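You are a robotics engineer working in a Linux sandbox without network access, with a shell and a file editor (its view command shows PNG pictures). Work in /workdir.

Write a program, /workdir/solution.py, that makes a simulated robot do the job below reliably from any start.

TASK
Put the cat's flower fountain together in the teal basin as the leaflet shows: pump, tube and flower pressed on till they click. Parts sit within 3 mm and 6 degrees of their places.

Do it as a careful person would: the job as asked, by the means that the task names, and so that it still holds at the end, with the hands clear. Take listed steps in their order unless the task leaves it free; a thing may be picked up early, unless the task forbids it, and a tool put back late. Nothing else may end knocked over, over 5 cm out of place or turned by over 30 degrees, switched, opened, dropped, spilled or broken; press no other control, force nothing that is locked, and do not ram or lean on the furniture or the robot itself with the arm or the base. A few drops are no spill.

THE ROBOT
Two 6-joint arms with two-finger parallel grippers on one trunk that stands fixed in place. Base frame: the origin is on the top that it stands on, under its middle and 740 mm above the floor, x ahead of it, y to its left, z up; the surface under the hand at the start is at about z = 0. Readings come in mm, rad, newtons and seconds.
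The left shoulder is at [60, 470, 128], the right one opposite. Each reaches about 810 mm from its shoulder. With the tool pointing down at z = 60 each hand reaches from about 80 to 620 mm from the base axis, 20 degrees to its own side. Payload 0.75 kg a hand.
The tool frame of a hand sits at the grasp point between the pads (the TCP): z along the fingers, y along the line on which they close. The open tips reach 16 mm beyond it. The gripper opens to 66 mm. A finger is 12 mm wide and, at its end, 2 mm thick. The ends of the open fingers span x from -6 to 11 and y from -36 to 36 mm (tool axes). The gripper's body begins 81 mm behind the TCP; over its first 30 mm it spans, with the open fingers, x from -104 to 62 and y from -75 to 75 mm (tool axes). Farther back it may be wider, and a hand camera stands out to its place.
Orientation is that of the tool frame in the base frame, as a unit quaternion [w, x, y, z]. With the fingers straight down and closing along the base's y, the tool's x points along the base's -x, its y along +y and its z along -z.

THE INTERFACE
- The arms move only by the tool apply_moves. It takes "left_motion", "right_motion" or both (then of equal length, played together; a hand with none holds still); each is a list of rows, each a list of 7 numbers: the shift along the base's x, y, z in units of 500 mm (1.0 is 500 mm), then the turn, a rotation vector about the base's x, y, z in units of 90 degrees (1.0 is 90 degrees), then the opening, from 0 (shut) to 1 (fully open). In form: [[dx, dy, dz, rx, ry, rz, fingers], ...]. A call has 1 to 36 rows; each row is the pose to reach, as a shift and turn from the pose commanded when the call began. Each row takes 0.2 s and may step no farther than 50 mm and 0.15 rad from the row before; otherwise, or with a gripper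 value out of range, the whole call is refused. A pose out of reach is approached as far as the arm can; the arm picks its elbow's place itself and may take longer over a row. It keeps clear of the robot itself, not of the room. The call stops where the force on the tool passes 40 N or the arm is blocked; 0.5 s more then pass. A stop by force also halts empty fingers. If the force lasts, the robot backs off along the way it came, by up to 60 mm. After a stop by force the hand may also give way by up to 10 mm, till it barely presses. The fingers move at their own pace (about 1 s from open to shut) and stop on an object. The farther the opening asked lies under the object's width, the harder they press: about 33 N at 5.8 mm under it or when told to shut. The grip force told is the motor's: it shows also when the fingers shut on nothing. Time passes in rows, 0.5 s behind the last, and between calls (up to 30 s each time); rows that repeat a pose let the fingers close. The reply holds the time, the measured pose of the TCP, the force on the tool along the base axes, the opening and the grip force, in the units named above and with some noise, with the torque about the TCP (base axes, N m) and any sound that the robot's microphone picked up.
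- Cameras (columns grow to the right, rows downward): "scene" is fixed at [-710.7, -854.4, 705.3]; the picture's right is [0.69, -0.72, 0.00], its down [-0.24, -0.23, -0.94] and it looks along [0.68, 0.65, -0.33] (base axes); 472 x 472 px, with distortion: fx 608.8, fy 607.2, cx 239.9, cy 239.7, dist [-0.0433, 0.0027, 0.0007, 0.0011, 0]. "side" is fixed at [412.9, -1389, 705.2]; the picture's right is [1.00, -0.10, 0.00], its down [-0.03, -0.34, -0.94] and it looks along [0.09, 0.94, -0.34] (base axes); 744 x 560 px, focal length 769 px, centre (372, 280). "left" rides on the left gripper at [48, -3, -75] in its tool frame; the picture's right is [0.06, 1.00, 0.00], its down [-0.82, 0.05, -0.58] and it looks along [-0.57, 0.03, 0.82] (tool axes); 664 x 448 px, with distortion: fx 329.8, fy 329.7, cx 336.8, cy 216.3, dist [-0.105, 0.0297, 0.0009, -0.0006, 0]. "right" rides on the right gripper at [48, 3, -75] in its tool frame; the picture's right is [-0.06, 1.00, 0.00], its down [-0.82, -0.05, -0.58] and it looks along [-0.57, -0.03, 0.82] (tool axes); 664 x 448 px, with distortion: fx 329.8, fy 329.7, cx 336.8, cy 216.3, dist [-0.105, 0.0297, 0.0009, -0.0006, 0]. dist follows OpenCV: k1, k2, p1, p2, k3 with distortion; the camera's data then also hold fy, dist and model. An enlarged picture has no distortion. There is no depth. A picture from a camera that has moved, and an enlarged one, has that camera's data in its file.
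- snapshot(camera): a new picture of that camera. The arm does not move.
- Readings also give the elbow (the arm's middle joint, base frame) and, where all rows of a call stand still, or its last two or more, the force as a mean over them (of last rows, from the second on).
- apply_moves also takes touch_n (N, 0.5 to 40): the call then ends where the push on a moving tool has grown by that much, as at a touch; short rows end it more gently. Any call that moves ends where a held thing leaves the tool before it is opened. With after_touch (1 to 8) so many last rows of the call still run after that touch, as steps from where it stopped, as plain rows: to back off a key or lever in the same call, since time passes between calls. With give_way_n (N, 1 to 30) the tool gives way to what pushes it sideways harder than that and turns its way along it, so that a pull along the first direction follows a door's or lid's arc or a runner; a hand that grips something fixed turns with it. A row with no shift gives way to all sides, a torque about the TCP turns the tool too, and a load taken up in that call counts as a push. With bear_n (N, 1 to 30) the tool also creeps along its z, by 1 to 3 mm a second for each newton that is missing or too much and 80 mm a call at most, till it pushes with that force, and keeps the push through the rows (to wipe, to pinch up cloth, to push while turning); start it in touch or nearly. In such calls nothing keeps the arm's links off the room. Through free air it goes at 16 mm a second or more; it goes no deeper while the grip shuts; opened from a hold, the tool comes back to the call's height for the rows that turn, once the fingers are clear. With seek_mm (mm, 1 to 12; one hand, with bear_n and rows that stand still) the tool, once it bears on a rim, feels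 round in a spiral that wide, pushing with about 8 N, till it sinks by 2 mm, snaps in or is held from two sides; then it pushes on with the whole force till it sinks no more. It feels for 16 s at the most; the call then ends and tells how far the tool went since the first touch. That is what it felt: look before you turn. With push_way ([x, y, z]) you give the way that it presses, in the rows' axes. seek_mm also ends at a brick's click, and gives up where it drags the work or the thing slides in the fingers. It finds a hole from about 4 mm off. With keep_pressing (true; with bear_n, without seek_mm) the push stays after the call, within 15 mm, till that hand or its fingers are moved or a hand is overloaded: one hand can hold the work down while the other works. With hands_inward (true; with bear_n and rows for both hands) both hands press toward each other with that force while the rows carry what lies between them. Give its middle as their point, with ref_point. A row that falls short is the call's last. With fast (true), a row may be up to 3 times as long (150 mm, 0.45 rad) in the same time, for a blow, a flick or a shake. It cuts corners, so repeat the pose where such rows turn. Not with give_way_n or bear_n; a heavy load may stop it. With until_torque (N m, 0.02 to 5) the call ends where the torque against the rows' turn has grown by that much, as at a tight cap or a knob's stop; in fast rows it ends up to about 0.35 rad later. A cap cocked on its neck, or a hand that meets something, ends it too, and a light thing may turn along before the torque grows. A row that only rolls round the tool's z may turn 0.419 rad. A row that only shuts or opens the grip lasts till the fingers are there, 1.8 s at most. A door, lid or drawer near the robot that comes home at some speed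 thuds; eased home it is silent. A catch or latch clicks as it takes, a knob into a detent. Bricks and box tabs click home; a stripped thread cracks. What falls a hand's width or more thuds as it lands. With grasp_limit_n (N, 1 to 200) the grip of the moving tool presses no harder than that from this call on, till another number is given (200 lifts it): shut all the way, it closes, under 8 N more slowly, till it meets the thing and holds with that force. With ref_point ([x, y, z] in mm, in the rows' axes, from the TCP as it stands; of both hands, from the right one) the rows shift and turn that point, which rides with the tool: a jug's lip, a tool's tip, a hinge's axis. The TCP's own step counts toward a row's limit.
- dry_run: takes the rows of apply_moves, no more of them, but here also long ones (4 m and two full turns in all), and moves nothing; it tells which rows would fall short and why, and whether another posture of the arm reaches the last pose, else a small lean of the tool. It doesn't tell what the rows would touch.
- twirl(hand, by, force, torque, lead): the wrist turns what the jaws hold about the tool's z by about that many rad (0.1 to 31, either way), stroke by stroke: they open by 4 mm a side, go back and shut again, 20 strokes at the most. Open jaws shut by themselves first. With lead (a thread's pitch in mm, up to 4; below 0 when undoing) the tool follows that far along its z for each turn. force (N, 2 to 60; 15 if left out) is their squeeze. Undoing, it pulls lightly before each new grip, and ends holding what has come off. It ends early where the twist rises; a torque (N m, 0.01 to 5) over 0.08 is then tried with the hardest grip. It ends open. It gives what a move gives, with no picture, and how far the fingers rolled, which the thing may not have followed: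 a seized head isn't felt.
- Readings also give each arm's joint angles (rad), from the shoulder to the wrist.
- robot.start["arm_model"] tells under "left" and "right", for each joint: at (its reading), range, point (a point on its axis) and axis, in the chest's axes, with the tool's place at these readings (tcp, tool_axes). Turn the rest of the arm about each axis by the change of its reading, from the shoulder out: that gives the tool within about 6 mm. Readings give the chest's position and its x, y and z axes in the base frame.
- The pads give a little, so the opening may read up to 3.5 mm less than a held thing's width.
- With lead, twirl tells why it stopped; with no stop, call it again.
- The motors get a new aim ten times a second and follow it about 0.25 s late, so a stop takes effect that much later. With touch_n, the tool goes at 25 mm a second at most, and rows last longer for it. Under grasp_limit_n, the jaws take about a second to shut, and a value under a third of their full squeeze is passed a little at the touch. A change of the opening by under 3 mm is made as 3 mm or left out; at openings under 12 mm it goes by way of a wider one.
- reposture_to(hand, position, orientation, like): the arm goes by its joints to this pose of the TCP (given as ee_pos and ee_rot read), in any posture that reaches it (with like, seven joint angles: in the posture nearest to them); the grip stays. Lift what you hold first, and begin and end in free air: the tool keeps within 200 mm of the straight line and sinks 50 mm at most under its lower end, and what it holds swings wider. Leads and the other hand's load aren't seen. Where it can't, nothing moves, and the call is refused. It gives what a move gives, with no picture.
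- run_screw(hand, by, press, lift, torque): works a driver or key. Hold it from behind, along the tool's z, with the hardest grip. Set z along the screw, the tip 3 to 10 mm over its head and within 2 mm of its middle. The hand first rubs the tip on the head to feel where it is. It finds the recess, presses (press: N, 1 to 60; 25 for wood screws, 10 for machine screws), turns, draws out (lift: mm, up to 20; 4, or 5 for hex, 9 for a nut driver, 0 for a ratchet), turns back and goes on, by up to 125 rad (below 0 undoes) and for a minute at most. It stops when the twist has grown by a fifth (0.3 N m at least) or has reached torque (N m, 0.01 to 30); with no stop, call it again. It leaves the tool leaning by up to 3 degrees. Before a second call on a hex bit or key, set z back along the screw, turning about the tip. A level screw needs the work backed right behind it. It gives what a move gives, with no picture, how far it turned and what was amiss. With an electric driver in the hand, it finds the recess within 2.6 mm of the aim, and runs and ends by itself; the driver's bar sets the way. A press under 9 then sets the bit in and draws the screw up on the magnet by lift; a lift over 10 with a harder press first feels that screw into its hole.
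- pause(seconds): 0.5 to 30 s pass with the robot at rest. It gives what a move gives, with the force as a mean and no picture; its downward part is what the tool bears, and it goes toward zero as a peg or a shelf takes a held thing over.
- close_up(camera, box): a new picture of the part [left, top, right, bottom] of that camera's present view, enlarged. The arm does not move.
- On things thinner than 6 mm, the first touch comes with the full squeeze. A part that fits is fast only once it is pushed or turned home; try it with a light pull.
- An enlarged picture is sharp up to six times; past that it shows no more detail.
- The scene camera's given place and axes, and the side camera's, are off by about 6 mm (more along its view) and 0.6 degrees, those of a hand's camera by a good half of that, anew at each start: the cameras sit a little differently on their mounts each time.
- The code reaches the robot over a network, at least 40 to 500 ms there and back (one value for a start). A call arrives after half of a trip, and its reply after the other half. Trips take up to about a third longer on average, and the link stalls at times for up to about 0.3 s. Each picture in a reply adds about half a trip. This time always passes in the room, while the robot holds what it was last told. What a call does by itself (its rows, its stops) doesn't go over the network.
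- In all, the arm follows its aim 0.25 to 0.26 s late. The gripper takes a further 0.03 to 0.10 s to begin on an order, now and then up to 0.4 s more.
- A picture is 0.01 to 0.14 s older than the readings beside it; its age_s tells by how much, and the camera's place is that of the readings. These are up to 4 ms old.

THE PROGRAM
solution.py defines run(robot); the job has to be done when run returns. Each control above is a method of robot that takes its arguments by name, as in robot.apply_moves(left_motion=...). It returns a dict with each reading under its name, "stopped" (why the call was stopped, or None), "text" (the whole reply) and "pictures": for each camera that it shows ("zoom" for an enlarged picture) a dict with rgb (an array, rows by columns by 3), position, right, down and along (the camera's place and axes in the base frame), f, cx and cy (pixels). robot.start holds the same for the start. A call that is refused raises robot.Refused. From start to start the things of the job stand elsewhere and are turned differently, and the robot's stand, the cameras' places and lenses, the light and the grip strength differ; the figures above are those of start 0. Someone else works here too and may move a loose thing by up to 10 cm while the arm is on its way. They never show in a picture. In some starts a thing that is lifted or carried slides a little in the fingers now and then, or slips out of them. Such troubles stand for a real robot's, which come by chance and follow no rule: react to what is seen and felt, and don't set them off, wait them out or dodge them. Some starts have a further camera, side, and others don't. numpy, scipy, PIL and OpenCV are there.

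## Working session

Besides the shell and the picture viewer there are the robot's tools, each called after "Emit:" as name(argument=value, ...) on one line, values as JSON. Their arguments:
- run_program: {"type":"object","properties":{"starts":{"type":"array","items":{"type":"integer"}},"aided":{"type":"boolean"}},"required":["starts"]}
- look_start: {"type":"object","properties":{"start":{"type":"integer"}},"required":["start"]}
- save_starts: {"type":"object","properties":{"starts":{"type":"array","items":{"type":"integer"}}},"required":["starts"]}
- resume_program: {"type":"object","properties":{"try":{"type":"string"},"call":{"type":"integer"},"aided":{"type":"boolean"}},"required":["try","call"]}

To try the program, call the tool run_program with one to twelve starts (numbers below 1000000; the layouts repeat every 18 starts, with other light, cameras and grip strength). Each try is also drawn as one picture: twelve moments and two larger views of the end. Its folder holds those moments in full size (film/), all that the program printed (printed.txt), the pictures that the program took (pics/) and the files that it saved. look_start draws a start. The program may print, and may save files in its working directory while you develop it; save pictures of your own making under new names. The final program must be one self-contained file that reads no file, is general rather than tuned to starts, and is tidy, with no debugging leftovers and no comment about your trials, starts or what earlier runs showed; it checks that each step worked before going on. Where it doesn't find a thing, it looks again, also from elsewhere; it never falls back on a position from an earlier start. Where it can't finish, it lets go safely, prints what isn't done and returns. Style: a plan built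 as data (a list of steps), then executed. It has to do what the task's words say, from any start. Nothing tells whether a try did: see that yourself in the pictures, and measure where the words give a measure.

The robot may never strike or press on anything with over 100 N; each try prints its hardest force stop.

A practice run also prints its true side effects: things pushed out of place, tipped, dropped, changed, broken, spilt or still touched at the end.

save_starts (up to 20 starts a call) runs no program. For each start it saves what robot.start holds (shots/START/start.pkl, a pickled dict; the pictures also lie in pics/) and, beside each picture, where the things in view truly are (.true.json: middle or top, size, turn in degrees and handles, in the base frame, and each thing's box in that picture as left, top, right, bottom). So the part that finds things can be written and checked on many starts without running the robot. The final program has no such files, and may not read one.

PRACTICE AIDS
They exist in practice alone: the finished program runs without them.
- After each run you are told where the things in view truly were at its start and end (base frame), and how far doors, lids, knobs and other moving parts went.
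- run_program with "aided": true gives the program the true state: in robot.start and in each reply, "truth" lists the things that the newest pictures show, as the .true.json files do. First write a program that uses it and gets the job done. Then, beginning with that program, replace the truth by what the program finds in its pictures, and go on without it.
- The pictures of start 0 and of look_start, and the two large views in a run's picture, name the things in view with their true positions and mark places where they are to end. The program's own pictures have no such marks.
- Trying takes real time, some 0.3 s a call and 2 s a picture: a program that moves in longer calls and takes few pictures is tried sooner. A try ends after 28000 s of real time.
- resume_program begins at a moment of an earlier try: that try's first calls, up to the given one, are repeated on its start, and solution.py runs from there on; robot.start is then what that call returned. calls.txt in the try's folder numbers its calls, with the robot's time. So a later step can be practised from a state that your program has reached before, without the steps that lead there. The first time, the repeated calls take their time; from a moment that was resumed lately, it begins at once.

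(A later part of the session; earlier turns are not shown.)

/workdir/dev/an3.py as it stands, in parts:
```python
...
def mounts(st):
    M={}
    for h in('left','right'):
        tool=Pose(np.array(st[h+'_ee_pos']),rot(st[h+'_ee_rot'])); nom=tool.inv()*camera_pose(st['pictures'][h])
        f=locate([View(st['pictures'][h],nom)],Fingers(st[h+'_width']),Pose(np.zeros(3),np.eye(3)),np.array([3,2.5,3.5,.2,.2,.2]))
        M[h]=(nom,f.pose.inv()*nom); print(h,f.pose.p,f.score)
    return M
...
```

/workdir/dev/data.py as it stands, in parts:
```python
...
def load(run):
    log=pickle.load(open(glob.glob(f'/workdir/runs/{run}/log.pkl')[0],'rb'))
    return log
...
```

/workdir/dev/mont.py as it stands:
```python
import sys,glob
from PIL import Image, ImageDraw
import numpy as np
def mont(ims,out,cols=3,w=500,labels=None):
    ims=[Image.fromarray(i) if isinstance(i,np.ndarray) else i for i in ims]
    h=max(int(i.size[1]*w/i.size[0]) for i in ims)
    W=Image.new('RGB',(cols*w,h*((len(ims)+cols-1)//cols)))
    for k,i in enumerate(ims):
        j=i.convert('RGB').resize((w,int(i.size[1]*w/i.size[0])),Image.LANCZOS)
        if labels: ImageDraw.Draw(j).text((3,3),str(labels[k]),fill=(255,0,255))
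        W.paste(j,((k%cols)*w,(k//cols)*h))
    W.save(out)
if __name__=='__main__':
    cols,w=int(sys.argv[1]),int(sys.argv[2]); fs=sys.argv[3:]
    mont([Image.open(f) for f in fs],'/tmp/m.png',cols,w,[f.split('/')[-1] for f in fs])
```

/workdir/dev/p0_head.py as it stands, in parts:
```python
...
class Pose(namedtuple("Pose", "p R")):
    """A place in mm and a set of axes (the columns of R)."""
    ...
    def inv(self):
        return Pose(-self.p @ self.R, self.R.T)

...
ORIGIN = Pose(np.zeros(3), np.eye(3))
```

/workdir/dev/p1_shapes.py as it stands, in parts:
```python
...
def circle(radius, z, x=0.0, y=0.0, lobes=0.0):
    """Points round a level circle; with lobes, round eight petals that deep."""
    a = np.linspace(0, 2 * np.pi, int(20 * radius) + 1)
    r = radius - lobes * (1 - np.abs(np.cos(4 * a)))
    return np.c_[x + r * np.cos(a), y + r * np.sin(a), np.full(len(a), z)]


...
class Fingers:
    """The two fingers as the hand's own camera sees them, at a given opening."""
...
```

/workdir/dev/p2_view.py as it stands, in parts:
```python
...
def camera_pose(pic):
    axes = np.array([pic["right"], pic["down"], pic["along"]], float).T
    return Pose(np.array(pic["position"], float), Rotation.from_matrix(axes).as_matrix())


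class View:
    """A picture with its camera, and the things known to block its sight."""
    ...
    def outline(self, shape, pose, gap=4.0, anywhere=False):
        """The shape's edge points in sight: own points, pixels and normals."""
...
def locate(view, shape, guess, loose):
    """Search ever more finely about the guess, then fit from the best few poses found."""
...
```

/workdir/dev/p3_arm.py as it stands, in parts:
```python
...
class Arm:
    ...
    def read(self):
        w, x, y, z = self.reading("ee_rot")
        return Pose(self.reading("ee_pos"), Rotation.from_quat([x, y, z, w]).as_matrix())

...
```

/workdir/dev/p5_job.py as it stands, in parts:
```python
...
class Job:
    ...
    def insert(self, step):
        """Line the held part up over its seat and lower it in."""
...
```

```bash
cd /workdir; cd runs/036_start142; grep -v "^ *[0-9]*   \[" log.txt | cut -c1-190 | sed -n 1,140p
```

```text
  0 mount 0.8552870323773077 [-3.8  3.1  3.1]
  0 mount 0.9776706157113247 [ 5.4 -2.5 -4.0]
 34 pick pump yaw -71 of -71 roll 0 lean 12 open 64 room 16
 41 TROUBLE pump the pump is no longer where it was 
 43 pick pump yaw -71 of -71 roll 0 lean 12 open 64 room 15
 46 pick pump yaw -71 of -71 roll 0 lean 12 open 64 room 10
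 53 above [-0.2  0.5 25.4]
 55 down [-0.2  0.5  0.3]
 56 gripped 36.4 33.5
 66 over [-1.1 -0.6  4.7] tilt 0.4 
 69 over [ 0.1 -0.6  5.5] tilt 0.4 
 70 lower -2 [ 1.0 -0.8  3.4] tilt [-0.3 -0.1 -0.2] F [-3.7 -0.5 10.6] w 36.4
 71 press 4 sunk 0.1 [-0.3  2.7 15.3]
 72 press 8 sunk 0.1 [-0.3  1.8 17.0]
 73 press 12 sunk 0.2 [ 0.0  4.1 23.0]
 74 press 16 sunk 0.2 [ 0.2  3.6 25.4]
 75 press 20 sunk 0.2 [-0.2  2.6 25.9]
 76 press 24 sunk 0.2 [-0.6  2.3 31.2]
 77 press 28 sunk 0.3 [ 0.3  4.7 36.6]
 82 colour 0.72
 82 CONFIRM pump (array([ 0.2, -0.1,  1.0]), 'tilt 0.1') 
 87 SOUND heard snap
 98 STOPPED stopped in row 7 (left hand): the force on the tool passed its limit at 45 N (the readings are from after the stop); the commanded pose is now the measured one
104 on top [ 5.4 -1.1  9.0] tilt [ 0.2 -1.8  0.0] F [-14.6  -0.1  35.0] w 22.8
105 STOPPED stopped in row 2 (left hand): the force on the tool passed its limit at 42 N (the readings are from after the stop); the commanded pose is now the measured one
109 colour 0.84
109 CONFIRM pump (array([ 0.0, -0.2, -0.2]), 'tilt 0.1') 
109 pick collar yaw -85 of -70 roll 0 lean 12 open 66 room 24
116 above [ 1.5 -0.9 23.6]
118 down [ 1.7 -1.2  2.0]
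120 above [ 1.1  0.0 25.7]
122 down [1.5 0.4 1.7]
123 gripped 53.2 1.1
124 STOPPED stopped in row 3 (left hand): the held thing left the tool; the commanded pose is now the measured one
124 TROUBLE collar stopped in row 3 (left hand): the held thing left the tool; the commanded pose is now the measured one 
128 over place [-0.1 -0.5 27.1] tilt [-0.2 -0.2 -0.3] F [ 0.9 -0.6  1.6] w 52.8
129 STOPPED stopped in row 10 (left hand): the force on the tool changed by as much as was asked; the commanded pose now lies on the row's line, as far along as the tool got
129 set down [ 2.3 -1.3  0.0] tilt [-0.4 -0.4  0.0] F [ 1.5 -0.8  1.5] w 52.8
130 
153 pick collar yaw -86 of -71 roll 0 lean 12 open 66 room 24
159 above [-0.7 -1.5 24.5]
161 down [-0.4 -1.1  1.6]
162 gripped 53.2 1.1
163 STOPPED stopped in row 3 (left hand): the held thing left the tool; the commanded pose is now the measured one
163 TROUBLE collar stopped in row 3 (left hand): the held thing left the tool; the commanded pose is now the measured one 
167 over place [ 1.0 -0.1 28.4] tilt [ 0.2 -0.7  0.2] F [0.3 0.4 0.9] w 52.8
168 STOPPED stopped in row 10 (left hand): the force on the tool changed by as much as was asked; the commanded pose now lies on the row's line, as far along as the tool got
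168 set down [ 3.5 -0.7  0.3] tilt [-0.1 -1.1  0.5] F [1.6 0.3 0.2] w 52.8
169 
192 pick collar yaw -71 of -71 roll 0 lean 12 open 66 room 10
198 above [ 0.0  0.2 25.1]
200 down [1.0 0.1 1.4]
201 gripped 53.5 1.5
202 STOPPED stopped in row 4 (left hand): the held thing left the tool; the commanded pose is now the measured one
202 TROUBLE collar stopped in row 4 (left hand): the held thing left the tool; the commanded pose is now the measured one 
206 over place [ 0.5 -0.3 27.8] tilt [0.1 0.0 0.2] F [0.3 0.1 1.0] w 52.8
207 STOPPED stopped in row 10 (left hand): the force on the tool changed by as much as was asked; the commanded pose now lies on the row's line, as far along as the tool got
207 set down [ 2.8 -1.0  0.0] tilt [ 0.0 -0.6  0.1] F [1.4 0.9 2.0] w 52.8
208 
231 pick collar yaw -71 of -71 roll 0 lean 12 open 66 room 13
237 above [-2.2 -1.0 24.9]
239 above [ 0.4  0.8 25.7]
241 down [1.8 1.4 1.7]
242 gripped 53.5 1.5
243 STOPPED stopped in row 4 (left hand): the held thing left the tool; the commanded pose is now the measured one
243 TROUBLE collar stopped in row 4 (left hand): the held thing left the tool; the commanded pose is now the measured one 
247 over place [ 1.1 -1.5 27.3] tilt [ 0.1 -0.5 -0.0] F [0.7 0.1 1.6] w 52.8
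248 STOPPED stopped in row 10 (left hand): the force on the tool changed by as much as was asked; the commanded pose now lies on the row's line, as far along as the tool got
248 set down [ 2.8 -1.9  0.0] tilt [ 0.0 -0.9  0.1] F [0.4 0.4 3.4] w 52.8
249 
272 pick collar yaw -71 of -71 roll 0 lean 12 open 66 room 16
278 above [-0.4 -0.5 25.3]
280 down [0.2 0.2 1.6]
281 gripped 53.5 1.9
282 STOPPED stopped in row 5 (left hand): the held thing left the tool; the commanded pose is now the measured one
282 TROUBLE collar stopped in row 5 (left hand): the held thing left the tool; the commanded pose is now the measured one 
286 over place [ 0.8 -0.3 28.3] tilt [-0.0 -0.5  0.1] F [0.8 0.3 0.5] w 53.2
287 STOPPED stopped in row 10 (left hand): the force on the tool changed by as much as was asked; the commanded pose now lies on the row's line, as far along as the tool got
287 set down [ 2.7 -1.4  0.3] tilt [-0.1 -1.3  0.2] F [ 2.8 -0.2  2.0] w 53.2
288 
311 pick collar yaw -71 of -71 roll 0 lean 12 open 66 room 18
317 above [ 0.1  0.3 25.0]
319 down [-0.2 -0.1  1.7]
320 gripped 53.5 1.4
321 STOPPED stopped in row 5 (left hand): the held thing left the tool; the commanded pose is now the measured one
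321 TROUBLE collar stopped in row 5 (left hand): the held thing left the tool; the commanded pose is now the measured one 
325 over place [ 0.4 -0.2 27.8] tilt [ 0.1 -0.6  0.2] F [1.4 0.1 0.5] w 53.2
326 STOPPED stopped in row 10 (left hand): the force on the tool changed by as much as was asked; the commanded pose now lies on the row's line, as far along as the tool got
326 set down [ 2.7 -0.4  0.4] tilt [-0.0 -1.3  0.5] F [ 3.1 -0.0  2.9] w 53.2
327 
350 pick collar yaw -71 of -71 roll 0 lean 12 open 66 room 22
356 above [-0.8 -0.5 23.4]
358 down [-2.0 -0.9  1.3]
359 gripped 53.5 1.3
367 over [-0.7 -0.3  5.5] tilt 0.3 
368 lower 14 [-0.4 -0.2 13.8] tilt [ 0.5 -0.1  0.0] F [1.0 0.1 1.4] w 53.5
369 lower -2 [-0.4 -0.0 -1.8] tilt [ 0.4 -0.2  0.0] F [1.2 0.2 1.8] w 53.5
373 colour 0.79
373 CONFIRM collar (array([ 0.0, -0.1,  0.1]), 'tilt 0.4') 
373 pick tube yaw -70 of -70 roll 0 lean 12 open 43 room 85
382 above [ 0.4 -1.2 28.0]
385 down [-0.3 -1.8  1.1]
386 gripped 15.7 33.1
396 over [-0.4 -0.1  4.1] tilt 0.4 
397 lower 5 [-0.2 -0.3  4.8] tilt [ 0.4  0.1 -0.0] F [0.3 0.6 0.9] w 15.7
398 lower 0 [ 0.4 -0.4  1.3] tilt [ 0.4 -0.0  0.2] F [0.2 0.7 5.5] w 15.7
399 press 4 sunk 0.2 [-0.3  0.7 12.0]
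400 press 8 sunk 0.3 [ 0.2  0.6 11.6]
401 SOUND heard snap
401 press 12 sunk 1.4 [-0.1 -0.1 15.0]
406 colour 0.75
406 CONFIRM tube (array([-0.4,  0.3,  0.3]), 'tilt 0.1') 
406 pick dish yaw -70 of -70 roll 0 lean 12 open 54 room 121
413 above [-0.2  0.1 25.4]
414 STOPPED stopped in row 5 (left hand): the force on the tool changed by as much as was asked; the commanded pose now lies on the row's line, as far along as the tool got
414 TROUBLE dish stopped in row 5 (left hand): the force on the tool changed by as much as was asked; the commanded pose now lies on the row's line, as far along as the tool got 
416 pick dish yaw -70 of -70 roll 0 lean 12 open 54 room 127
422 above [-0.7 -0.9 25.3]
423 STOPPED stopped in row 5 (left hand): the force on the tool changed by as much as was asked; the commanded pose now lies on the row's line, as far along as the tool got
423 TROUBLE dish stopped in row 5 (left hand): the force on the tool changed by as much as was asked; the commanded pose now lies on the row's line, as far along as the tool got 
425 pick dish yaw -70 of -70 roll 0 lean 12 open 54 room 123
431 above [-1.3 -1.2 25.8]
432 STOPPED stopped in row 5 (left hand): the force on the tool changed by as much as was asked; the commanded pose now lies on the row's line, as far along as the tool got
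432 TROUBLE dish stopped in row 5 (left hand): the force on the tool changed by as much as was asked; the commanded pose now lies on the row's line, as far along as the tool got 
434 pick dish yaw -70 of -70 roll 0 lean 12 open 54 room 119
440 above [-0.6 -1.1 24.5]
441 STOPPED stopped in row 5 (left hand): the force on the tool changed by as much as was asked; the commanded pose now lies on the row's line, as far along as the tool got
441 TROUBLE dish stopped in row 5 (left hand): the force on the tool changed by as much as was asked; the commanded pose now lies on the row's line, as far along as the tool got 
443 pick dish yaw -70 of -70 roll 0 lean 12 open 54 room 115
449 above [-1.4 -0.8 25.2]
451 down [ 0.2 -0.6  4.6]
453 above [ 3.5  1.4 25.4]
455 above [-0.3  0.4 25.2]
456 STOPPED stopped in row 5 (left hand): the force on the tool changed by as much as was asked; the commanded pose now lies on the row's line, as far along as the tool got
456 TROUBLE dish stopped in row 5 (left hand): the force on the tool changed by as much as was asked; the commanded pose now lies on the row's line, as far along as the tool got 
458 pick dish yaw -70 of -70 roll 0 lean 12 open 54 room 112
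464 above [-1.1 -1.1 25.0]
465 STOPPED stopped in row 5 (left hand): the force on the tool changed by as much as was asked; the commanded pose now lies on the row's line, as far along as the tool got
465 TROUBLE dish stopped in row 5 (left hand): the force on the tool changed by as much as was asked; the commanded pose now lies on the row's line, as far along as the tool got 
467 pick dish yaw -70 of -70 roll 0 lean 12 open 54 room 108
```

View /workdir/runs/036_start142/film.png

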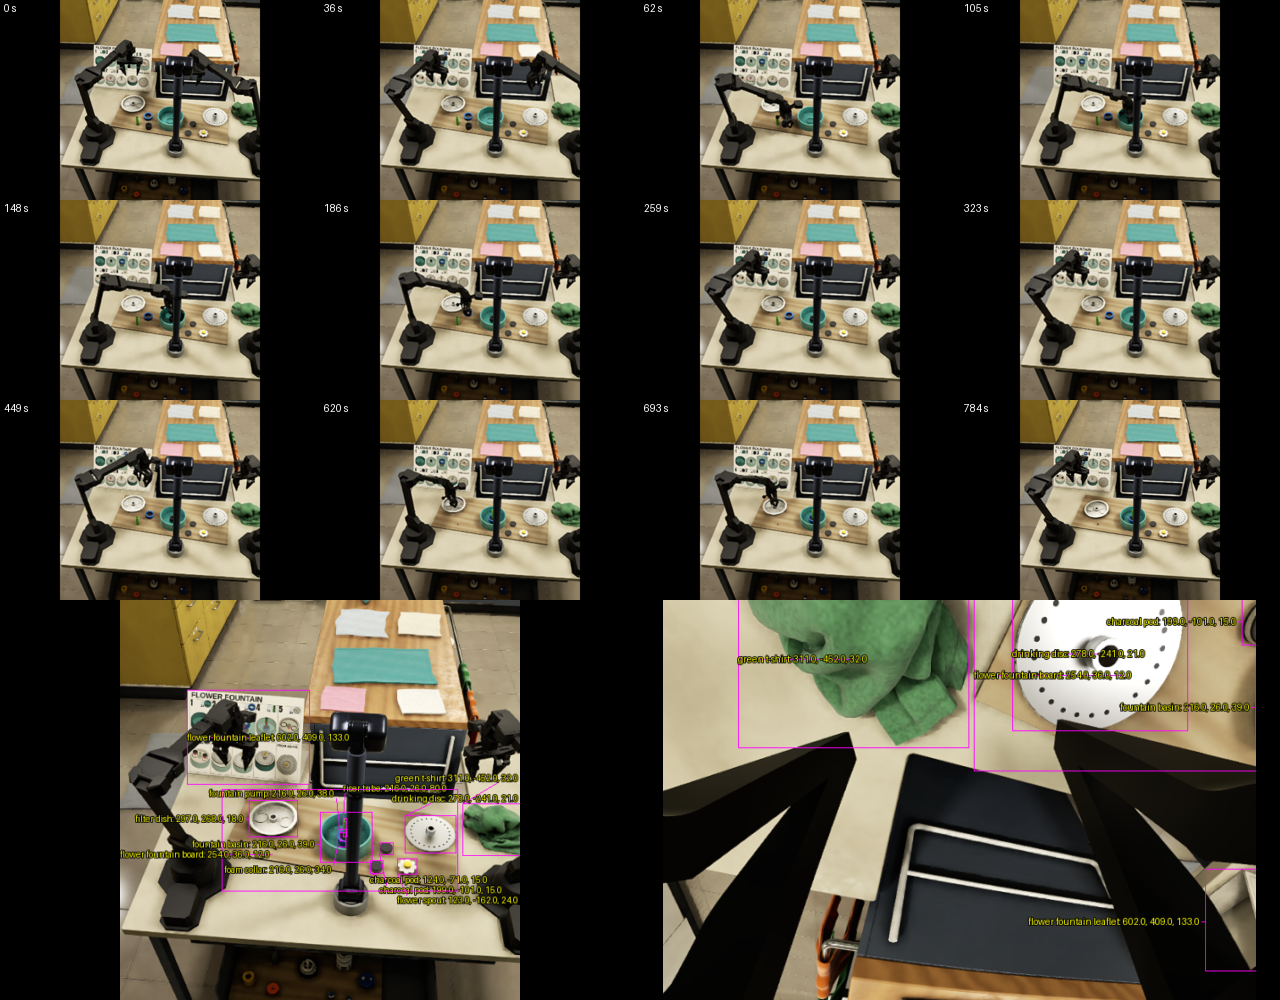

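```bash
cd /workdir/runs/036_start142; sed -n '/^ 77 /,/^109 CONF/p' log.txt | cut -c1-200; cat > /workdir/dev/lg.py <<'EOF'
import pickle, sys, numpy as np
np.set_printoptions(suppress=True, linewidth=220, precision=1, floatmode="fixed")
log=pickle.load(open(sys.argv[1]+"/log.pkl","rb"))
side=sys.argv[2]
for rng in sys.argv[3:]:
    a,b=map(int,rng.split("-"))
    for i in range(a,b+1):
        n,kw,r=log[i]
        if n!="apply_moves": print(i,n); continue
        m=kw.get(side+"_motion")
        if m is None: print(i,"other hand"); continue
        print(i,"rows",len(m),"last",np.array(m[-1][:3])*500,"op %.1f"%(m[-1][6]*66),{k:v for k,v in kw.items() if "motion" not in k},"pos",np.array(r[side+"_ee_pos"]),"F",np.array(r[side+"_contact_force"]),"w",r[side+"_width"],"g",r[side+"_finger_force"],(r.get("stopped") or "")[:60], r.get("heard") or "")
EOF
python3 /workdir/dev/lg.py . left 78-108
```

```text
 77 press 28 sunk 0.3 [ 0.3  4.7 36.6]
 81   [37] stack score 0.73 seen 1847 moved [-0.3 -0.7 -0.1] turned [ 0.1 -0.0 -0.0] 
 82   [38] inspect score 0.94 seen 399 moved [ 0.2 -0.1  1.0] turned [-0.1 -0.0 -0.0] near 0.94 wide 0.94
 82 colour 0.72
 82 CONFIRM pump (array([ 0.2, -0.1,  1.0]), 'tilt 0.1') 
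 84   [39] part score 0.85 seen 307 moved [0.3 0.0 0.6] turned [ 0.0 -0.1  0.0] near 0.85 wide 0.85
 84   [40] stack score 0.78 seen 1277 moved [ 0.1  0.2 -0.2] turned [-0.1 -0.1 -0.0] 
 87 SOUND heard snap
 89   [41] part score 0.77 seen 312 moved [ 0.9 -0.1  0.4] turned [-0.1  0.0 -0.0] near 0.77 wide 0.77
 89   [42] stack score 0.77 seen 1019 moved [0.9 0.2 0.5] turned [ 0.1 -0.1 -0.0] 
 94   [43] part score 0.77 seen 306 moved [ 0.2 -0.2 -0.1] turned [-0.1 -0.1 -0.0] near 0.77 wide 0.77
 94   [44] stack score 0.78 seen 1005 moved [ 0.1  0.1 -0.0] turned [ 0.0  0.0 -0.0] 
 98 STOPPED stopped in row 7 (left hand): the force on the tool passed its limit at 45 N (the readings are from after the stop); the commanded pose is now the measured one
 99   [45] part score 0.70 seen 281 moved [  1.2 -11.0  -0.0] turned [0.1 0.0 0.0] near 0.32 wide 0.70
 99   [46] stack score 0.55 seen 1221 moved [ 2.0 -8.9  1.0] turned [0.1 1.0 0.0] 
104 on top [ 5.4 -1.1  9.0] tilt [ 0.2 -1.8  0.0] F [-14.6  -0.1  35.0] w 22.8
105 STOPPED stopped in row 2 (left hand): the force on the tool passed its limit at 42 N (the readings are from after the stop); the commanded pose is now the measured one
108   [47] stack score 0.80 seen 1825 moved [ 2.4 -6.6 -1.2] turned [-0.0 -1.1 -0.0] 
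109   [48] inspect score 0.97 seen 374 moved [ 0.0 -0.2 -0.2] turned [-0.1 -0.0 -0.0] near 0.97 wide 0.97
109 colour 0.84
109 CONFIRM pump (array([ 0.0, -0.2, -0.2]), 'tilt 0.1') 
78 rows 2 last [  5.9 -16.5  32.5] op 0.0 {} pos [214.2  36.7  36.5] F [ 0.1  0.9 11.6] w 36.4 g 33.0  
79 rows 6 last [0.0 0.0 0.0] op 52.0 {} pos [207.2  34.0  36.8] F [-2.8 -1.3 10.9] w 52.1 g 0.1  
80 rows 7 last [ 0.0  0.0 60.0] op 52.0 {} pos [208.8  41.7  76.2] F [ 0.1  0.8 -1.2] w 52.5 g 0.1  
81 snapshot
82 close_up
83 rows 6 last [0.0 0.0 0.0] op 22.0 {} pos [209.9  41.7  77.1] F [ 0.0  0.5 -2.0] w 22.4 g 0.0  
84 snapshot
85 rows 6 last [  3.2  -1.2 -33.7] op 22.0 {} pos [219.7  37.1  61.3] F [0.6 2.0 8.7] w 22.4 g 0.1  
86 rows 6 last [-2.3 -0.4 -3.7] op 22.0 {} pos [218.2  36.3  61.0] F [ 0.4  2.8 11.0] w 22.4 g 0.5  
87 rows 7 last [-0.5  0.2 -2.4] op 22.0 {} pos [218.5  37.1  60.3] F [-0.2  4.4 11.9] w 22.4 g 0.2  snap
88 rows 7 last [-0.7 -0.3 -1.9] op 22.0 {} pos [218.1  36.1  60.4] F [-1.6  6.0 15.9] w 22.4 g 0.1  
89 snapshot
90 rows 7 last [ 0.1  0.6 -2.4] op 22.0 {} pos [218.2  36.8  60.2] F [-1.7  7.8 19.9] w 22.4 g 0.0  
91 rows 6 last [-0.2  0.0 -3.1] op 22.0 {} pos [217.3  35.9  60.4] F [-3.1  8.2 20.2] w 22.4 g 0.0  
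92 rows 7 last [ 0.5  0.6 -2.3] op 22.0 {} pos [218.7  37.1  60.1] F [-2.3  9.2 23.4] w 22.4 g 0.1  
93 rows 7 last [-0.5 -0.2 -2.1] op 22.0 {} pos [218.6  36.2  60.2] F [-3.9 12.4 30.1] w 22.4 g 0.0  
94 snapshot
95 rows 7 last [-0.3  0.5 -2.1] op 22.0 {} pos [218.9  36.7  60.1] F [-2.9 12.4 31.6] w 22.4 g 0.0  
96 rows 6 last [-0.8  0.2 -3.0] op 22.0 {} pos [219.0  34.8  60.3] F [-2.2 10.1 29.0] w 22.4 g 0.0  
97 rows 7 last [-0.6  1.5 -2.2] op 22.0 {} pos [217.7  36.1  60.3] F [-4.1 14.0 35.5] w 22.4 g 0.0  
98 rows 7 last [ 0.3  0.6 -2.2] op 22.0 {} pos [217.0  35.6  60.5] F [ 0.7 -2.0  3.1] w 22.4 g 0.2 stopped in row 7 (left hand): the force on the tool passed i 
99 snapshot
100 rows 7 last [ 2.7 -9.6 -3.2] op 22.0 {} pos [226.3  28.1  74.0] F [-0.9  8.1 17.9] w 22.0 g 0.1  
101 rows 6 last [ -6.6  -2.1 -16.7] op 22.0 {} pos [220.9  25.2  60.0] F [-1.9  8.1 21.1] w 22.8 g 0.8  
102 rows 7 last [-0.8  0.5 -1.9] op 22.0 {} pos [219.3  26.3  60.2] F [-2.7 11.5 25.1] w 22.8 g 0.5  
103 rows 7 last [ 0.3 -0.2 -2.1] op 22.0 {} pos [219.9  23.6  60.1] F [-3.2 10.5 24.7] w 22.8 g 0.7  
104 rows 4 last [  0.0   0.0 -10.0] op 22.0 {} pos [220.5  20.5  60.3] F [-5.0 13.7 35.0] w 22.8 g 0.3  
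105 rows 2 last [-0.8  2.2 -5.1] op 22.0 {} pos [220.3  20.2  60.4] F [-0.2 -1.1  3.5] w 22.4 g 0.4 stopped in row 2 (left hand): the force on the tool passed i 
106 rows 7 last [ 0.0  0.0 60.0] op 22.0 {} pos [219.9  21.9 109.8] F [-0.6 -0.8 -2.3] w 22.4 g 0.0  
107 rows 6 last [0.0 0.0 0.0] op 66.0 {} pos [219.4  21.6 111.9] F [ 0.0  0.7 -1.8] w 65.8 g 0.0  
108 snapshot
```

```bash
cd /workdir/runs; for f in 0{12,15,16,17,18,19,20,21,36}_*/log.txt; do grep -H -B12 "on top" $f | grep "CONFIRM\|on top" | cut -c1-150; done; cd 036_start142; python3 ../../dev/mont.py 2 660 d039* d041* d043* d045*
```

```text
015_start2/log.txt:206 on top [ 2.5 -0.9  0.5] tilt [ 0.2 -0.9 -0.1] F [ 0.6 -0.0  5.9] w 0.0
018_start106/log.txt-129 CONFIRM tube (array([-0.0,  0.4,  1.5]), 'tilt 0.3') [([1.0, 0.0, 43.0], [48.0, 116.0], 0)]
018_start106/log.txt:138 on top [ 0.5  0.3 -1.7] tilt [-0.2  0.4  0.2] F [ 1.4 -0.1  3.1] w 0.0
019_start109/log.txt-410 CONFIRM flower (array([ 1.2, -1.5, -1.3]), 'tilt 0.7') [([0.0, 1.0, 82.0], [105.0, 137.0], 0)]
019_start109/log.txt:417 on top [2.0 0.0 3.2] tilt [-0.6 -0.2 -0.1] F [ 0.3  0.4 11.1] w 0.0
021_start133/log.txt-140 CONFIRM tube (array([-0.2,  0.5,  1.7]), 'tilt 0.1') 
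021_start133/log.txt:149 on top [ 1.0 -1.0 -1.2] tilt [-0.1  0.3  0.0] F [0.4 0.7 1.1] w 0.0
036_start142/log.txt- 82 CONFIRM pump (array([ 0.2, -0.1,  1.0]), 'tilt 0.1') 
036_start142/log.txt:104 on top [ 5.4 -1.1  9.0] tilt [ 0.2 -1.8  0.0] F [-14.6  -0.1  35.0] w 22.8
```

View /tmp/m.png

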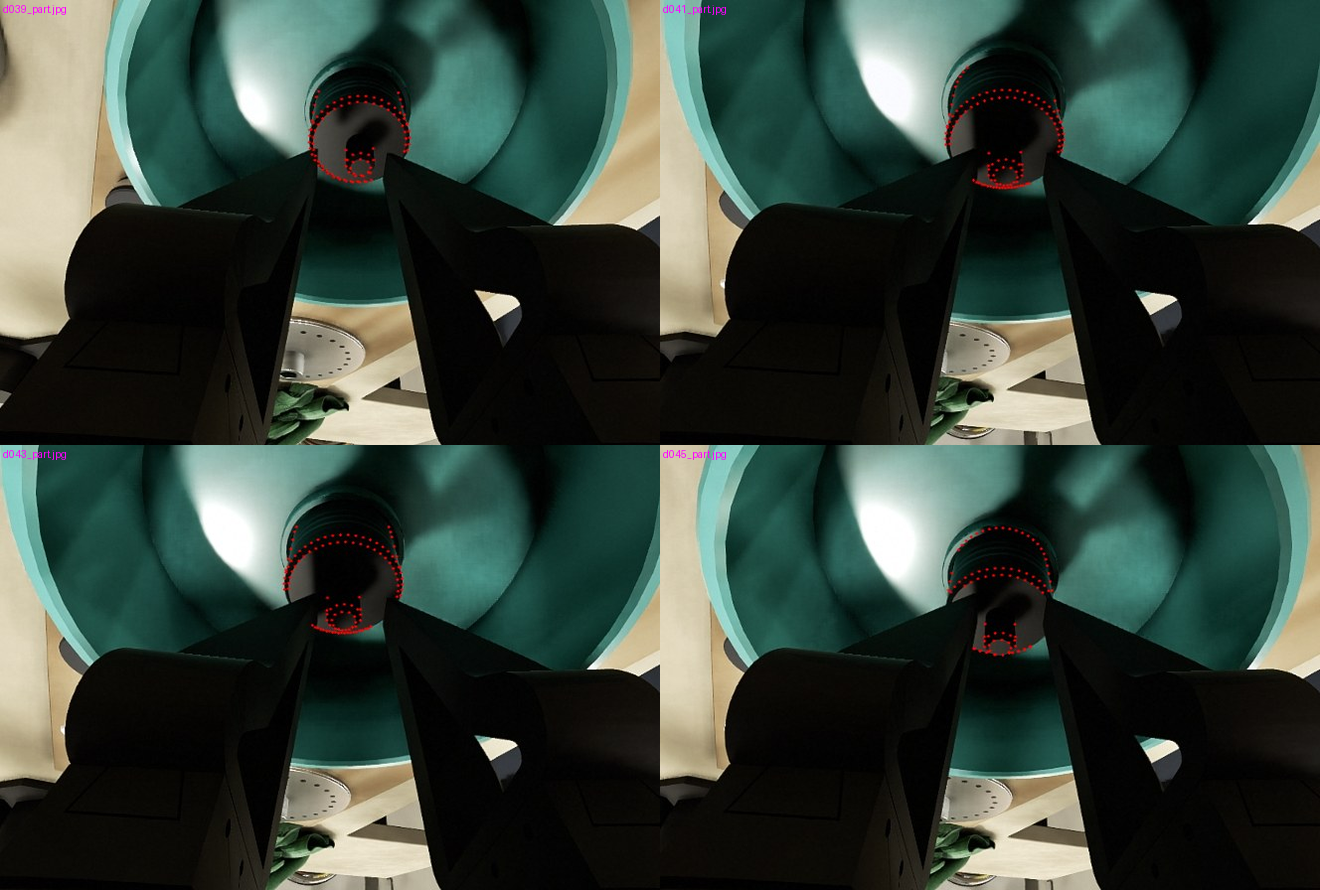

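```bash
cd /workdir; grep -h " mount " runs/0{18,20,21,36}_*/log.txt | awk '{print $1,substr($3,1,4),$4,$5,$6,$7}' | sort -k2,2n | awk '{printf "%s | ", $0} NR%5==0{print ""}'; cat > dev/m1.py <<'EOF'
import sys, pickle
sys.path.insert(0,'/workdir/dev')
src="".join(open('/workdir/dev/'+f).read() for f in ("p0_head.py","p1_shapes.py","p2_view.py","p3_arm.py","p4_search.py","p5_job.py"))
src="\n".join(l for l in src.split("\n") if not l.endswith("#D"))
exec(src)
np.set_printoptions(suppress=True, linewidth=200, precision=2, floatmode="fixed")
def load(run): return pickle.load(open('/workdir/runs/%s/log.pkl'%run,'rb'))
def readpose(r,side):
    w,x,y,z=r[side+"_ee_rot"]; return Pose(np.array(r[side+"_ee_pos"],float),Rotation.from_quat([x,y,z,w]).as_matrix())
def draw(view,items,name):
    im=np.ascontiguousarray(view.rgb).copy()
    for shape,pose,col in items:
        for u,v in view.outline(shape,pose)[1]:
            cv2.circle(im,(int(u*8),int(v*8)),5,col,-1,cv2.LINE_AA,3)
    cv2.imwrite(name,im[:,:,::-1])
if __name__=="__main__":
    log=load(sys.argv[1]); side=sys.argv[2]
    st=log[0][2]; listed=readpose(st,side).inv()*camera_pose(st["pictures"][side])
    w=st[side+"_width"]; n=0
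    for i,(name,kw,r) in enumerate(log):
        if name=="apply_moves": w=r[side+"_width"]
        if name in("start","snapshot") and side in r["pictures"] and (i==0 or kw["camera"]==side):
            view=View(r["pictures"][side],listed)
            fit=locate(view,Fingers(w),ORIGIN,np.array([3,2.5,3.5,.2,.2,.2]))
            print(i,"w",w,"%.2f"%fit.score,fit.pose.p)
            if n<4: draw(view,[(Fingers(w),fit.pose,(255,0,0))],"/tmp/f%d.png"%n)
            n+=1
            if n>int(sys.argv[3]): break
EOF
python3 dev/m1.py 036_start142 left 22; python3 dev/mont.py 2 660 /tmp/f0.png /tmp/f1.png /tmp/f2.png /tmp/f3.png
```

```text
21 0.71 [5.4 0.6 1.5]  | 0 0.78 [ 6.9 5.1 -3.6] | 0 0.85 [-3.8 3.1 3.1]  | 0 0.85 [-5.3 3.1 0.5]  | 0 0.86 [-3.0 1.1 4.3]  | 
0 0.90 [ 1.7 0.9 -2.7] | 0 0.91 [ 0.7 -1.7 0.8] | 0 0.91 [ 2.8 -2.4 -9.5] | 0 0.92 [ 5.6 -0.4 -4.9] | 0 0.92 [-1.7 3.3 -6.0]  | 
0 0.93 [ 0.0 3.8 -1.6] | 0 0.93 [ 0.1 -3.6 1.7] | 0 0.93 [ 1.2 -0.3 -1.5] | 0 0.93 [ 1.5 -2.3 1.5] | 0 0.93 [ 6.4 -4.3 -4.1] | 
0 0.93 [-0.0 -0.6 -0.5]  | 0 0.93 [-0.6 0.8 -2.9]  | 0 0.93 [-1.4 -3.5 2.9]  | 0 0.94 [ 0.0 -0.7 1.7] | 0 0.94 [ 0.4 -3.6 0.7] | 
0 0.94 [ 1.1 -1.8 -1.3] | 0 0.94 [ 1.6 -3.7 -1.1] | 0 0.94 [ 1.9 -2.0 0.0] | 0 0.94 [-0.8 -1.3 1.8]  | 0 0.94 [-3.7 1.8 0.6]  | 
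0 0.94 [-6.6 1.7 5.5]  | 0 0.95 [ 2.7 0.1 -0.9] | 0 0.95 [ 2.9 -1.8 0.5] | 0 0.95 [ 5.1 -0.9 -4.8] | 0 0.95 [-0.6 -1.5 -2.7]  | 
0 0.95 [-1.1 1.4 4.6]  | 0 0.95 [-2.5 0.8 0.7]  | 0 0.95 [-5.3 0.4 7.6]  | 0 0.96 [ 1.4 -2.0 -1.0] | 0 0.96 [ 5.5 2.6 -2.4] | 
0 0.96 [ 5.6 -0.3 -2.3] | 0 0.96 [ 5.7 -0.8 -2.1] | 0 0.96 [-0.9 0.2 1.8]  | 0 0.96 [-1.5 0.6 4.8]  | 0 0.96 [-1.8 1.8 0.7]  | 
0 0.96 [-1.9 0.5 -1.0]  | 0 0.96 [-2.7 -3.7 -2.2]  | 0 0.96 [-3.2 2.0 4.7]  | 0 0.96 [-4.0 -4.0 0.5]  | 0 0.96 [0.9 4.2 1.5]  | 
0 0.96 [1.1 3.8 0.6]  | 0 0.96 [7.2 2.5 0.1]  | 26 0.96 [ 8.3 3.7 -8.0] | 0 0.97 [ 0.3 -1.5 2.6] | 0 0.97 [ 0.3 2.9 -0.5] | 
0 0.97 [ 0.7 -1.3 -3.7] | 0 0.97 [ 1.0 3.5 -0.8] | 0 0.97 [ 1.1 -0.2 -0.6] | 0 0.97 [ 1.6 -2.8 1.5] | 0 0.97 [ 1.7 -0.9 -0.3] | 
0 0.97 [ 2.8 2.1 -1.9] | 0 0.97 [ 3.2 0.3 -4.5] | 0 0.97 [ 3.3 2.4 -3.8] | 0 0.97 [ 3.7 -1.9 -2.1] | 0 0.97 [ 5.4 -2.5 -4.0] | 
0 0.97 [ 5.4 -3.7 -1.5] | 0 0.97 [ 6.0 -0.7 -1.3] | 0 0.97 [ 6.5 1.9 -1.6] | 0 0.97 [-0.4 2.1 7.3]  | 0 0.97 [-1.4 -3.6 4.3]  | 
0 0.97 [-1.4 -4.0 0.4]  | 0 0.97 [-2.1 0.7 3.5]  | 0 0.97 [-2.5 0.1 8.2]  | 0 0.97 [-2.5 1.3 0.1]  | 0 0.97 [-2.8 0.6 2.6]  | 
0 0.97 [-3.6 2.3 0.5]  | 0 0.97 [-3.7 1.6 2.1]  | 0 0.97 [-3.9 -2.7 4.2]  | 0 0.97 [-4.2 -4.6 1.2]  | 0 0.97 [-6.1 -4.4 -0.0]  | 
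0 0.98 [ 0.2 -3.4 -1.0] | 0 0.98 [ 0.6 -1.9 -0.5] | 0 0.98 [ 0.6 2.4 -6.5] | 0 0.98 [ 1.8 -1.3 -4.0] | 0 0.98 [ 2.9 -0.0 -0.3] | 
0 0.98 [ 3.5 -0.3 -8.6] | 0 0.98 [ 3.5 -0.6 -8.5] | 0 0.98 [ 3.7 -1.1 1.1] | 0 0.98 [ 3.8 2.8 -2.1] | 0 0.98 [ 6.0 -1.2 -3.4] | 
0 0.98 [ 8.0 0.5 -1.2] | 0 0.98 [ 9.2 -1.2 -7.9] | 0 0.98 [-0.1 0.1 0.4]  | 0 0.98 [-0.4 -0.9 3.4]  | 0 0.98 [-5.4 -2.0 -2.2]  | 
0 0.98 [0.3 0.1 3.7]  | 0 0.98 [1.4 1.0 2.4]  | 0 0.98 [5.0 1.5 2.6]  | 0 0.99 [-0.7 0.3 1.1]  | 0 w 66.1 0.86 [-3.76  3.07  3.07]
5 w 66.1 0.88 [-2.34  8.84 -0.67]
9 w 66.1 0.89 [-0.07  5.85 -7.75]
15 w 66.1 0.99 [-6.61  6.21 11.84]
37 w 66.1 0.86 [-3.83  3.04  3.00]
41 w 66.1 0.98 [-6.63  6.17 11.90]
46 w 66.1 0.98 [-6.61  6.18 11.83]
50 w 66.1 0.99 [-6.63  6.19 11.87]
53 w 66.1 0.95 [-6.63  6.19 11.94]
55 w 66.1 0.69 [-4.01  3.50  1.65]
60 w 36.4 0.73 [-3.31  4.06  2.43]
62 w 36.4 0.68 [-3.24  4.30  3.67]
66 w 36.4 0.65 [-3.24  4.31  3.66]
69 w 36.4 0.67 [-3.29  4.24  3.63]
81 w 52.5 0.91 [-6.67  6.19 12.05]
84 w 22.4 0.73 [-2.90  4.67  2.90]
89 w 22.4 0.76 [-3.03  4.70  3.22]
94 w 22.4 0.76 [-3.12  4.71  3.47]
99 w 22.4 0.77 [-3.01  4.69  3.11]
108 w 65.8 0.84 [-3.70  3.08  2.71]
113 w 65.8 0.99 [-6.55  6.20 11.72]
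116 w 65.8 0.88 [-3.73  3.02  2.87]
118 w 65.8 0.89 [-6.54  6.19 11.69]
```

View /tmp/m.png

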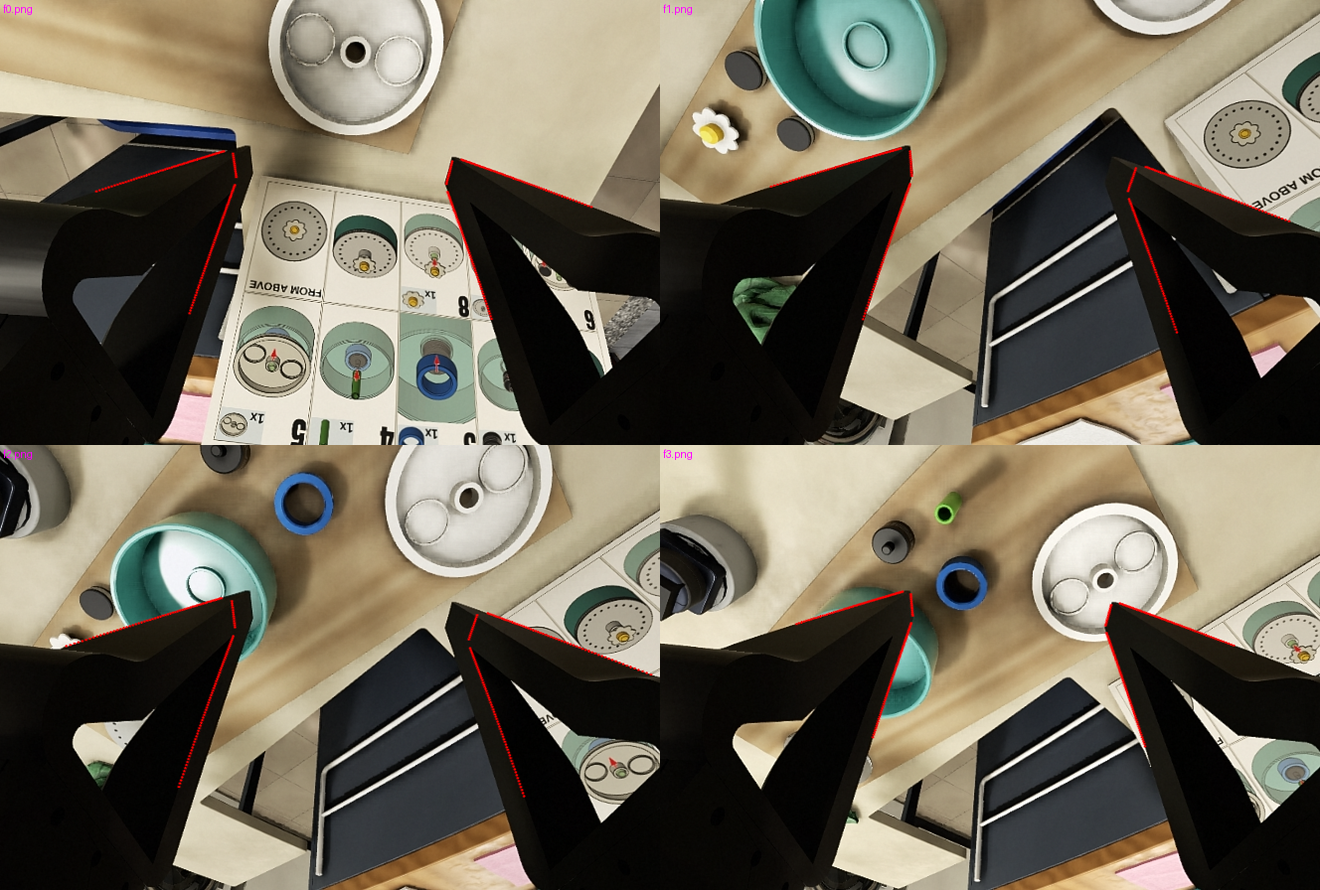

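```bash
cd /workdir; cat > dev/m2.py <<'EOF'
from m1 import *
import glob, os
out=[]
for d in sorted(glob.glob('/workdir/runs/0*_start*')):
    run=os.path.basename(d)
    if run[:3] not in ("016","017","018","020","021","036") or not os.path.exists(d+"/log.pkl"): continue
    log=load(run); st=log[0][2]
    for side in ("left","right"):
        listed=readpose(st,side).inv()*camera_pose(st["pictures"][side])
        pics=[(st["pictures"][side],st[side+"_width"])]; w=st[side+"_width"]
        for name,kw,r in log[1:]:
            if name=="apply_moves": w=r[side+"_width"]
            if name=="snapshot" and kw["camera"]==side and w>65 and len(pics)<5: pics.append((r["pictures"][side],w))
        out.append((run,side,tuple(listed),pics))
pickle.dump(out,open('/workdir/dev/mounts.pkl','wb'))
print(len(out))
EOF
cd dev; time python3 m2.py; ls -la mounts.pkl
```

```text
108
-rw-r--r-- 1 agent agent 482197464 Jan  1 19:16 mounts.pkl
real	0m4.569s
user	0m1.451s
sys	0m2.544s
```

```bash
cd /workdir/dev; cat > m3.py <<'EOF'
from m1 import *
import time
data=pickle.load(open('mounts.pkl','rb'))
def fit(pic,listed,w,floor,loose):
    pic=dict(pic); pic["rgb"]=np.maximum(pic["rgb"],floor)
    f=locate(View(pic,Pose(*listed)),Fingers(w),ORIGIN,np.array([*loose,.2,.2,.2]))
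    return np.r_[f.score,f.pose.p]
V={"old":(0,(3,2.5,3.5)),"wide":(0,(5,3.5,6)),"clip40":(40,(5,3.5,6)),"clip60":(60,(5,3.5,6))}
t=time.time()
res={k:np.array([[fit(p,l,w,*v) for p,w in pics[:4]] for _,_,l,pics in data]) for k,v in V.items()}
print(time.time()-t)
pickle.dump((res,[(r,s) for r,s,_,_ in data]),open('/tmp/mres.pkl','wb'))
EOF
time python3 m3.py; cat > m4.py <<'EOF'
import pickle, numpy as np
np.set_printoptions(suppress=True, linewidth=200, precision=2, floatmode="fixed")
res,names=pickle.load(open('/tmp/mres.pkl','rb'))
al=np.concatenate([res["old"],res["wide"]],axis=1)
truth=al[np.arange(len(al)),al[:,:,0].argmax(1)]
print("truth min score",np.sort(truth[:,0])[:5])
for k,r in res.items():
    err=np.linalg.norm(r[:,:,1:]-truth[:,None,1:],axis=2); bad=err>1.5
    best=err[np.arange(len(r)),r[:,:,0].argmax(1)]
    print(k,"bad",bad.sum(),"of",bad.size,"first bad",bad[:,0].sum(),"bad scores",np.sort(r[:,:,0][bad])[::-1][:8],"good low",np.percentile(r[:,:,0][~bad],[0,5,25,50]),"best-of-4 err max %.2f"%best.max(),"median err %.2f"%np.median(err))
    for i in np.where(bad[:,0])[0]: print("    ",names[i],r[i,0],truth[i])
EOF
python3 m4.py
```

```text
351.5732190608978
truth min score [0.91 0.92 0.93 0.93 0.94]
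old bad 9 of 432 first bad 2 bad scores [0.89 0.88 0.86 0.80 0.79 0.76 0.76 0.73] good low [0.83 0.91 0.94 0.96] best-of-4 err max 0.11 median err 0.10
     ('036_start142', 'left') [ 0.86 -3.76  3.07  3.07] [ 0.99 -6.61  6.21 11.84]
     ('036_start146', 'right') [ 0.79  6.91  5.07 -3.64] [ 0.97  8.26  3.59 -8.13]
wide bad 0 of 432 first bad 0 bad scores [] good low [0.83 0.91 0.94 0.96] best-of-4 err max 0.01 median err 0.09
clip40 bad 12 of 432 first bad 1 bad scores [0.81 0.78 0.75 0.68 0.66 0.65 0.64 0.63] good low [0.46 0.63 0.77 0.85] best-of-4 err max 1.17 median err 0.55
     ('021_start132', 'left') [ 0.48 -3.63  1.50 -2.92] [ 0.96 -5.27  2.95  0.35]
clip60 bad 13 of 432 first bad 3 bad scores [0.89 0.82 0.75 0.75 0.67 0.60 0.57 0.56] good low [0.35 0.49 0.63 0.76] best-of-4 err max 1.76 median err 0.76
     ('016_start100', 'right') [0.75 0.84 1.69 0.65] [ 0.93  1.10  1.78 -1.08]
     ('017_start100', 'right') [0.75 0.84 1.69 0.65] [ 0.92  1.09  1.78 -1.06]
     ('021_start127', 'right') [ 0.56 -3.12  0.93  5.46] [ 0.91 -2.71  1.27  3.85]
real	5m52.123s
user	5m27.869s
sys	0m19.506s
```

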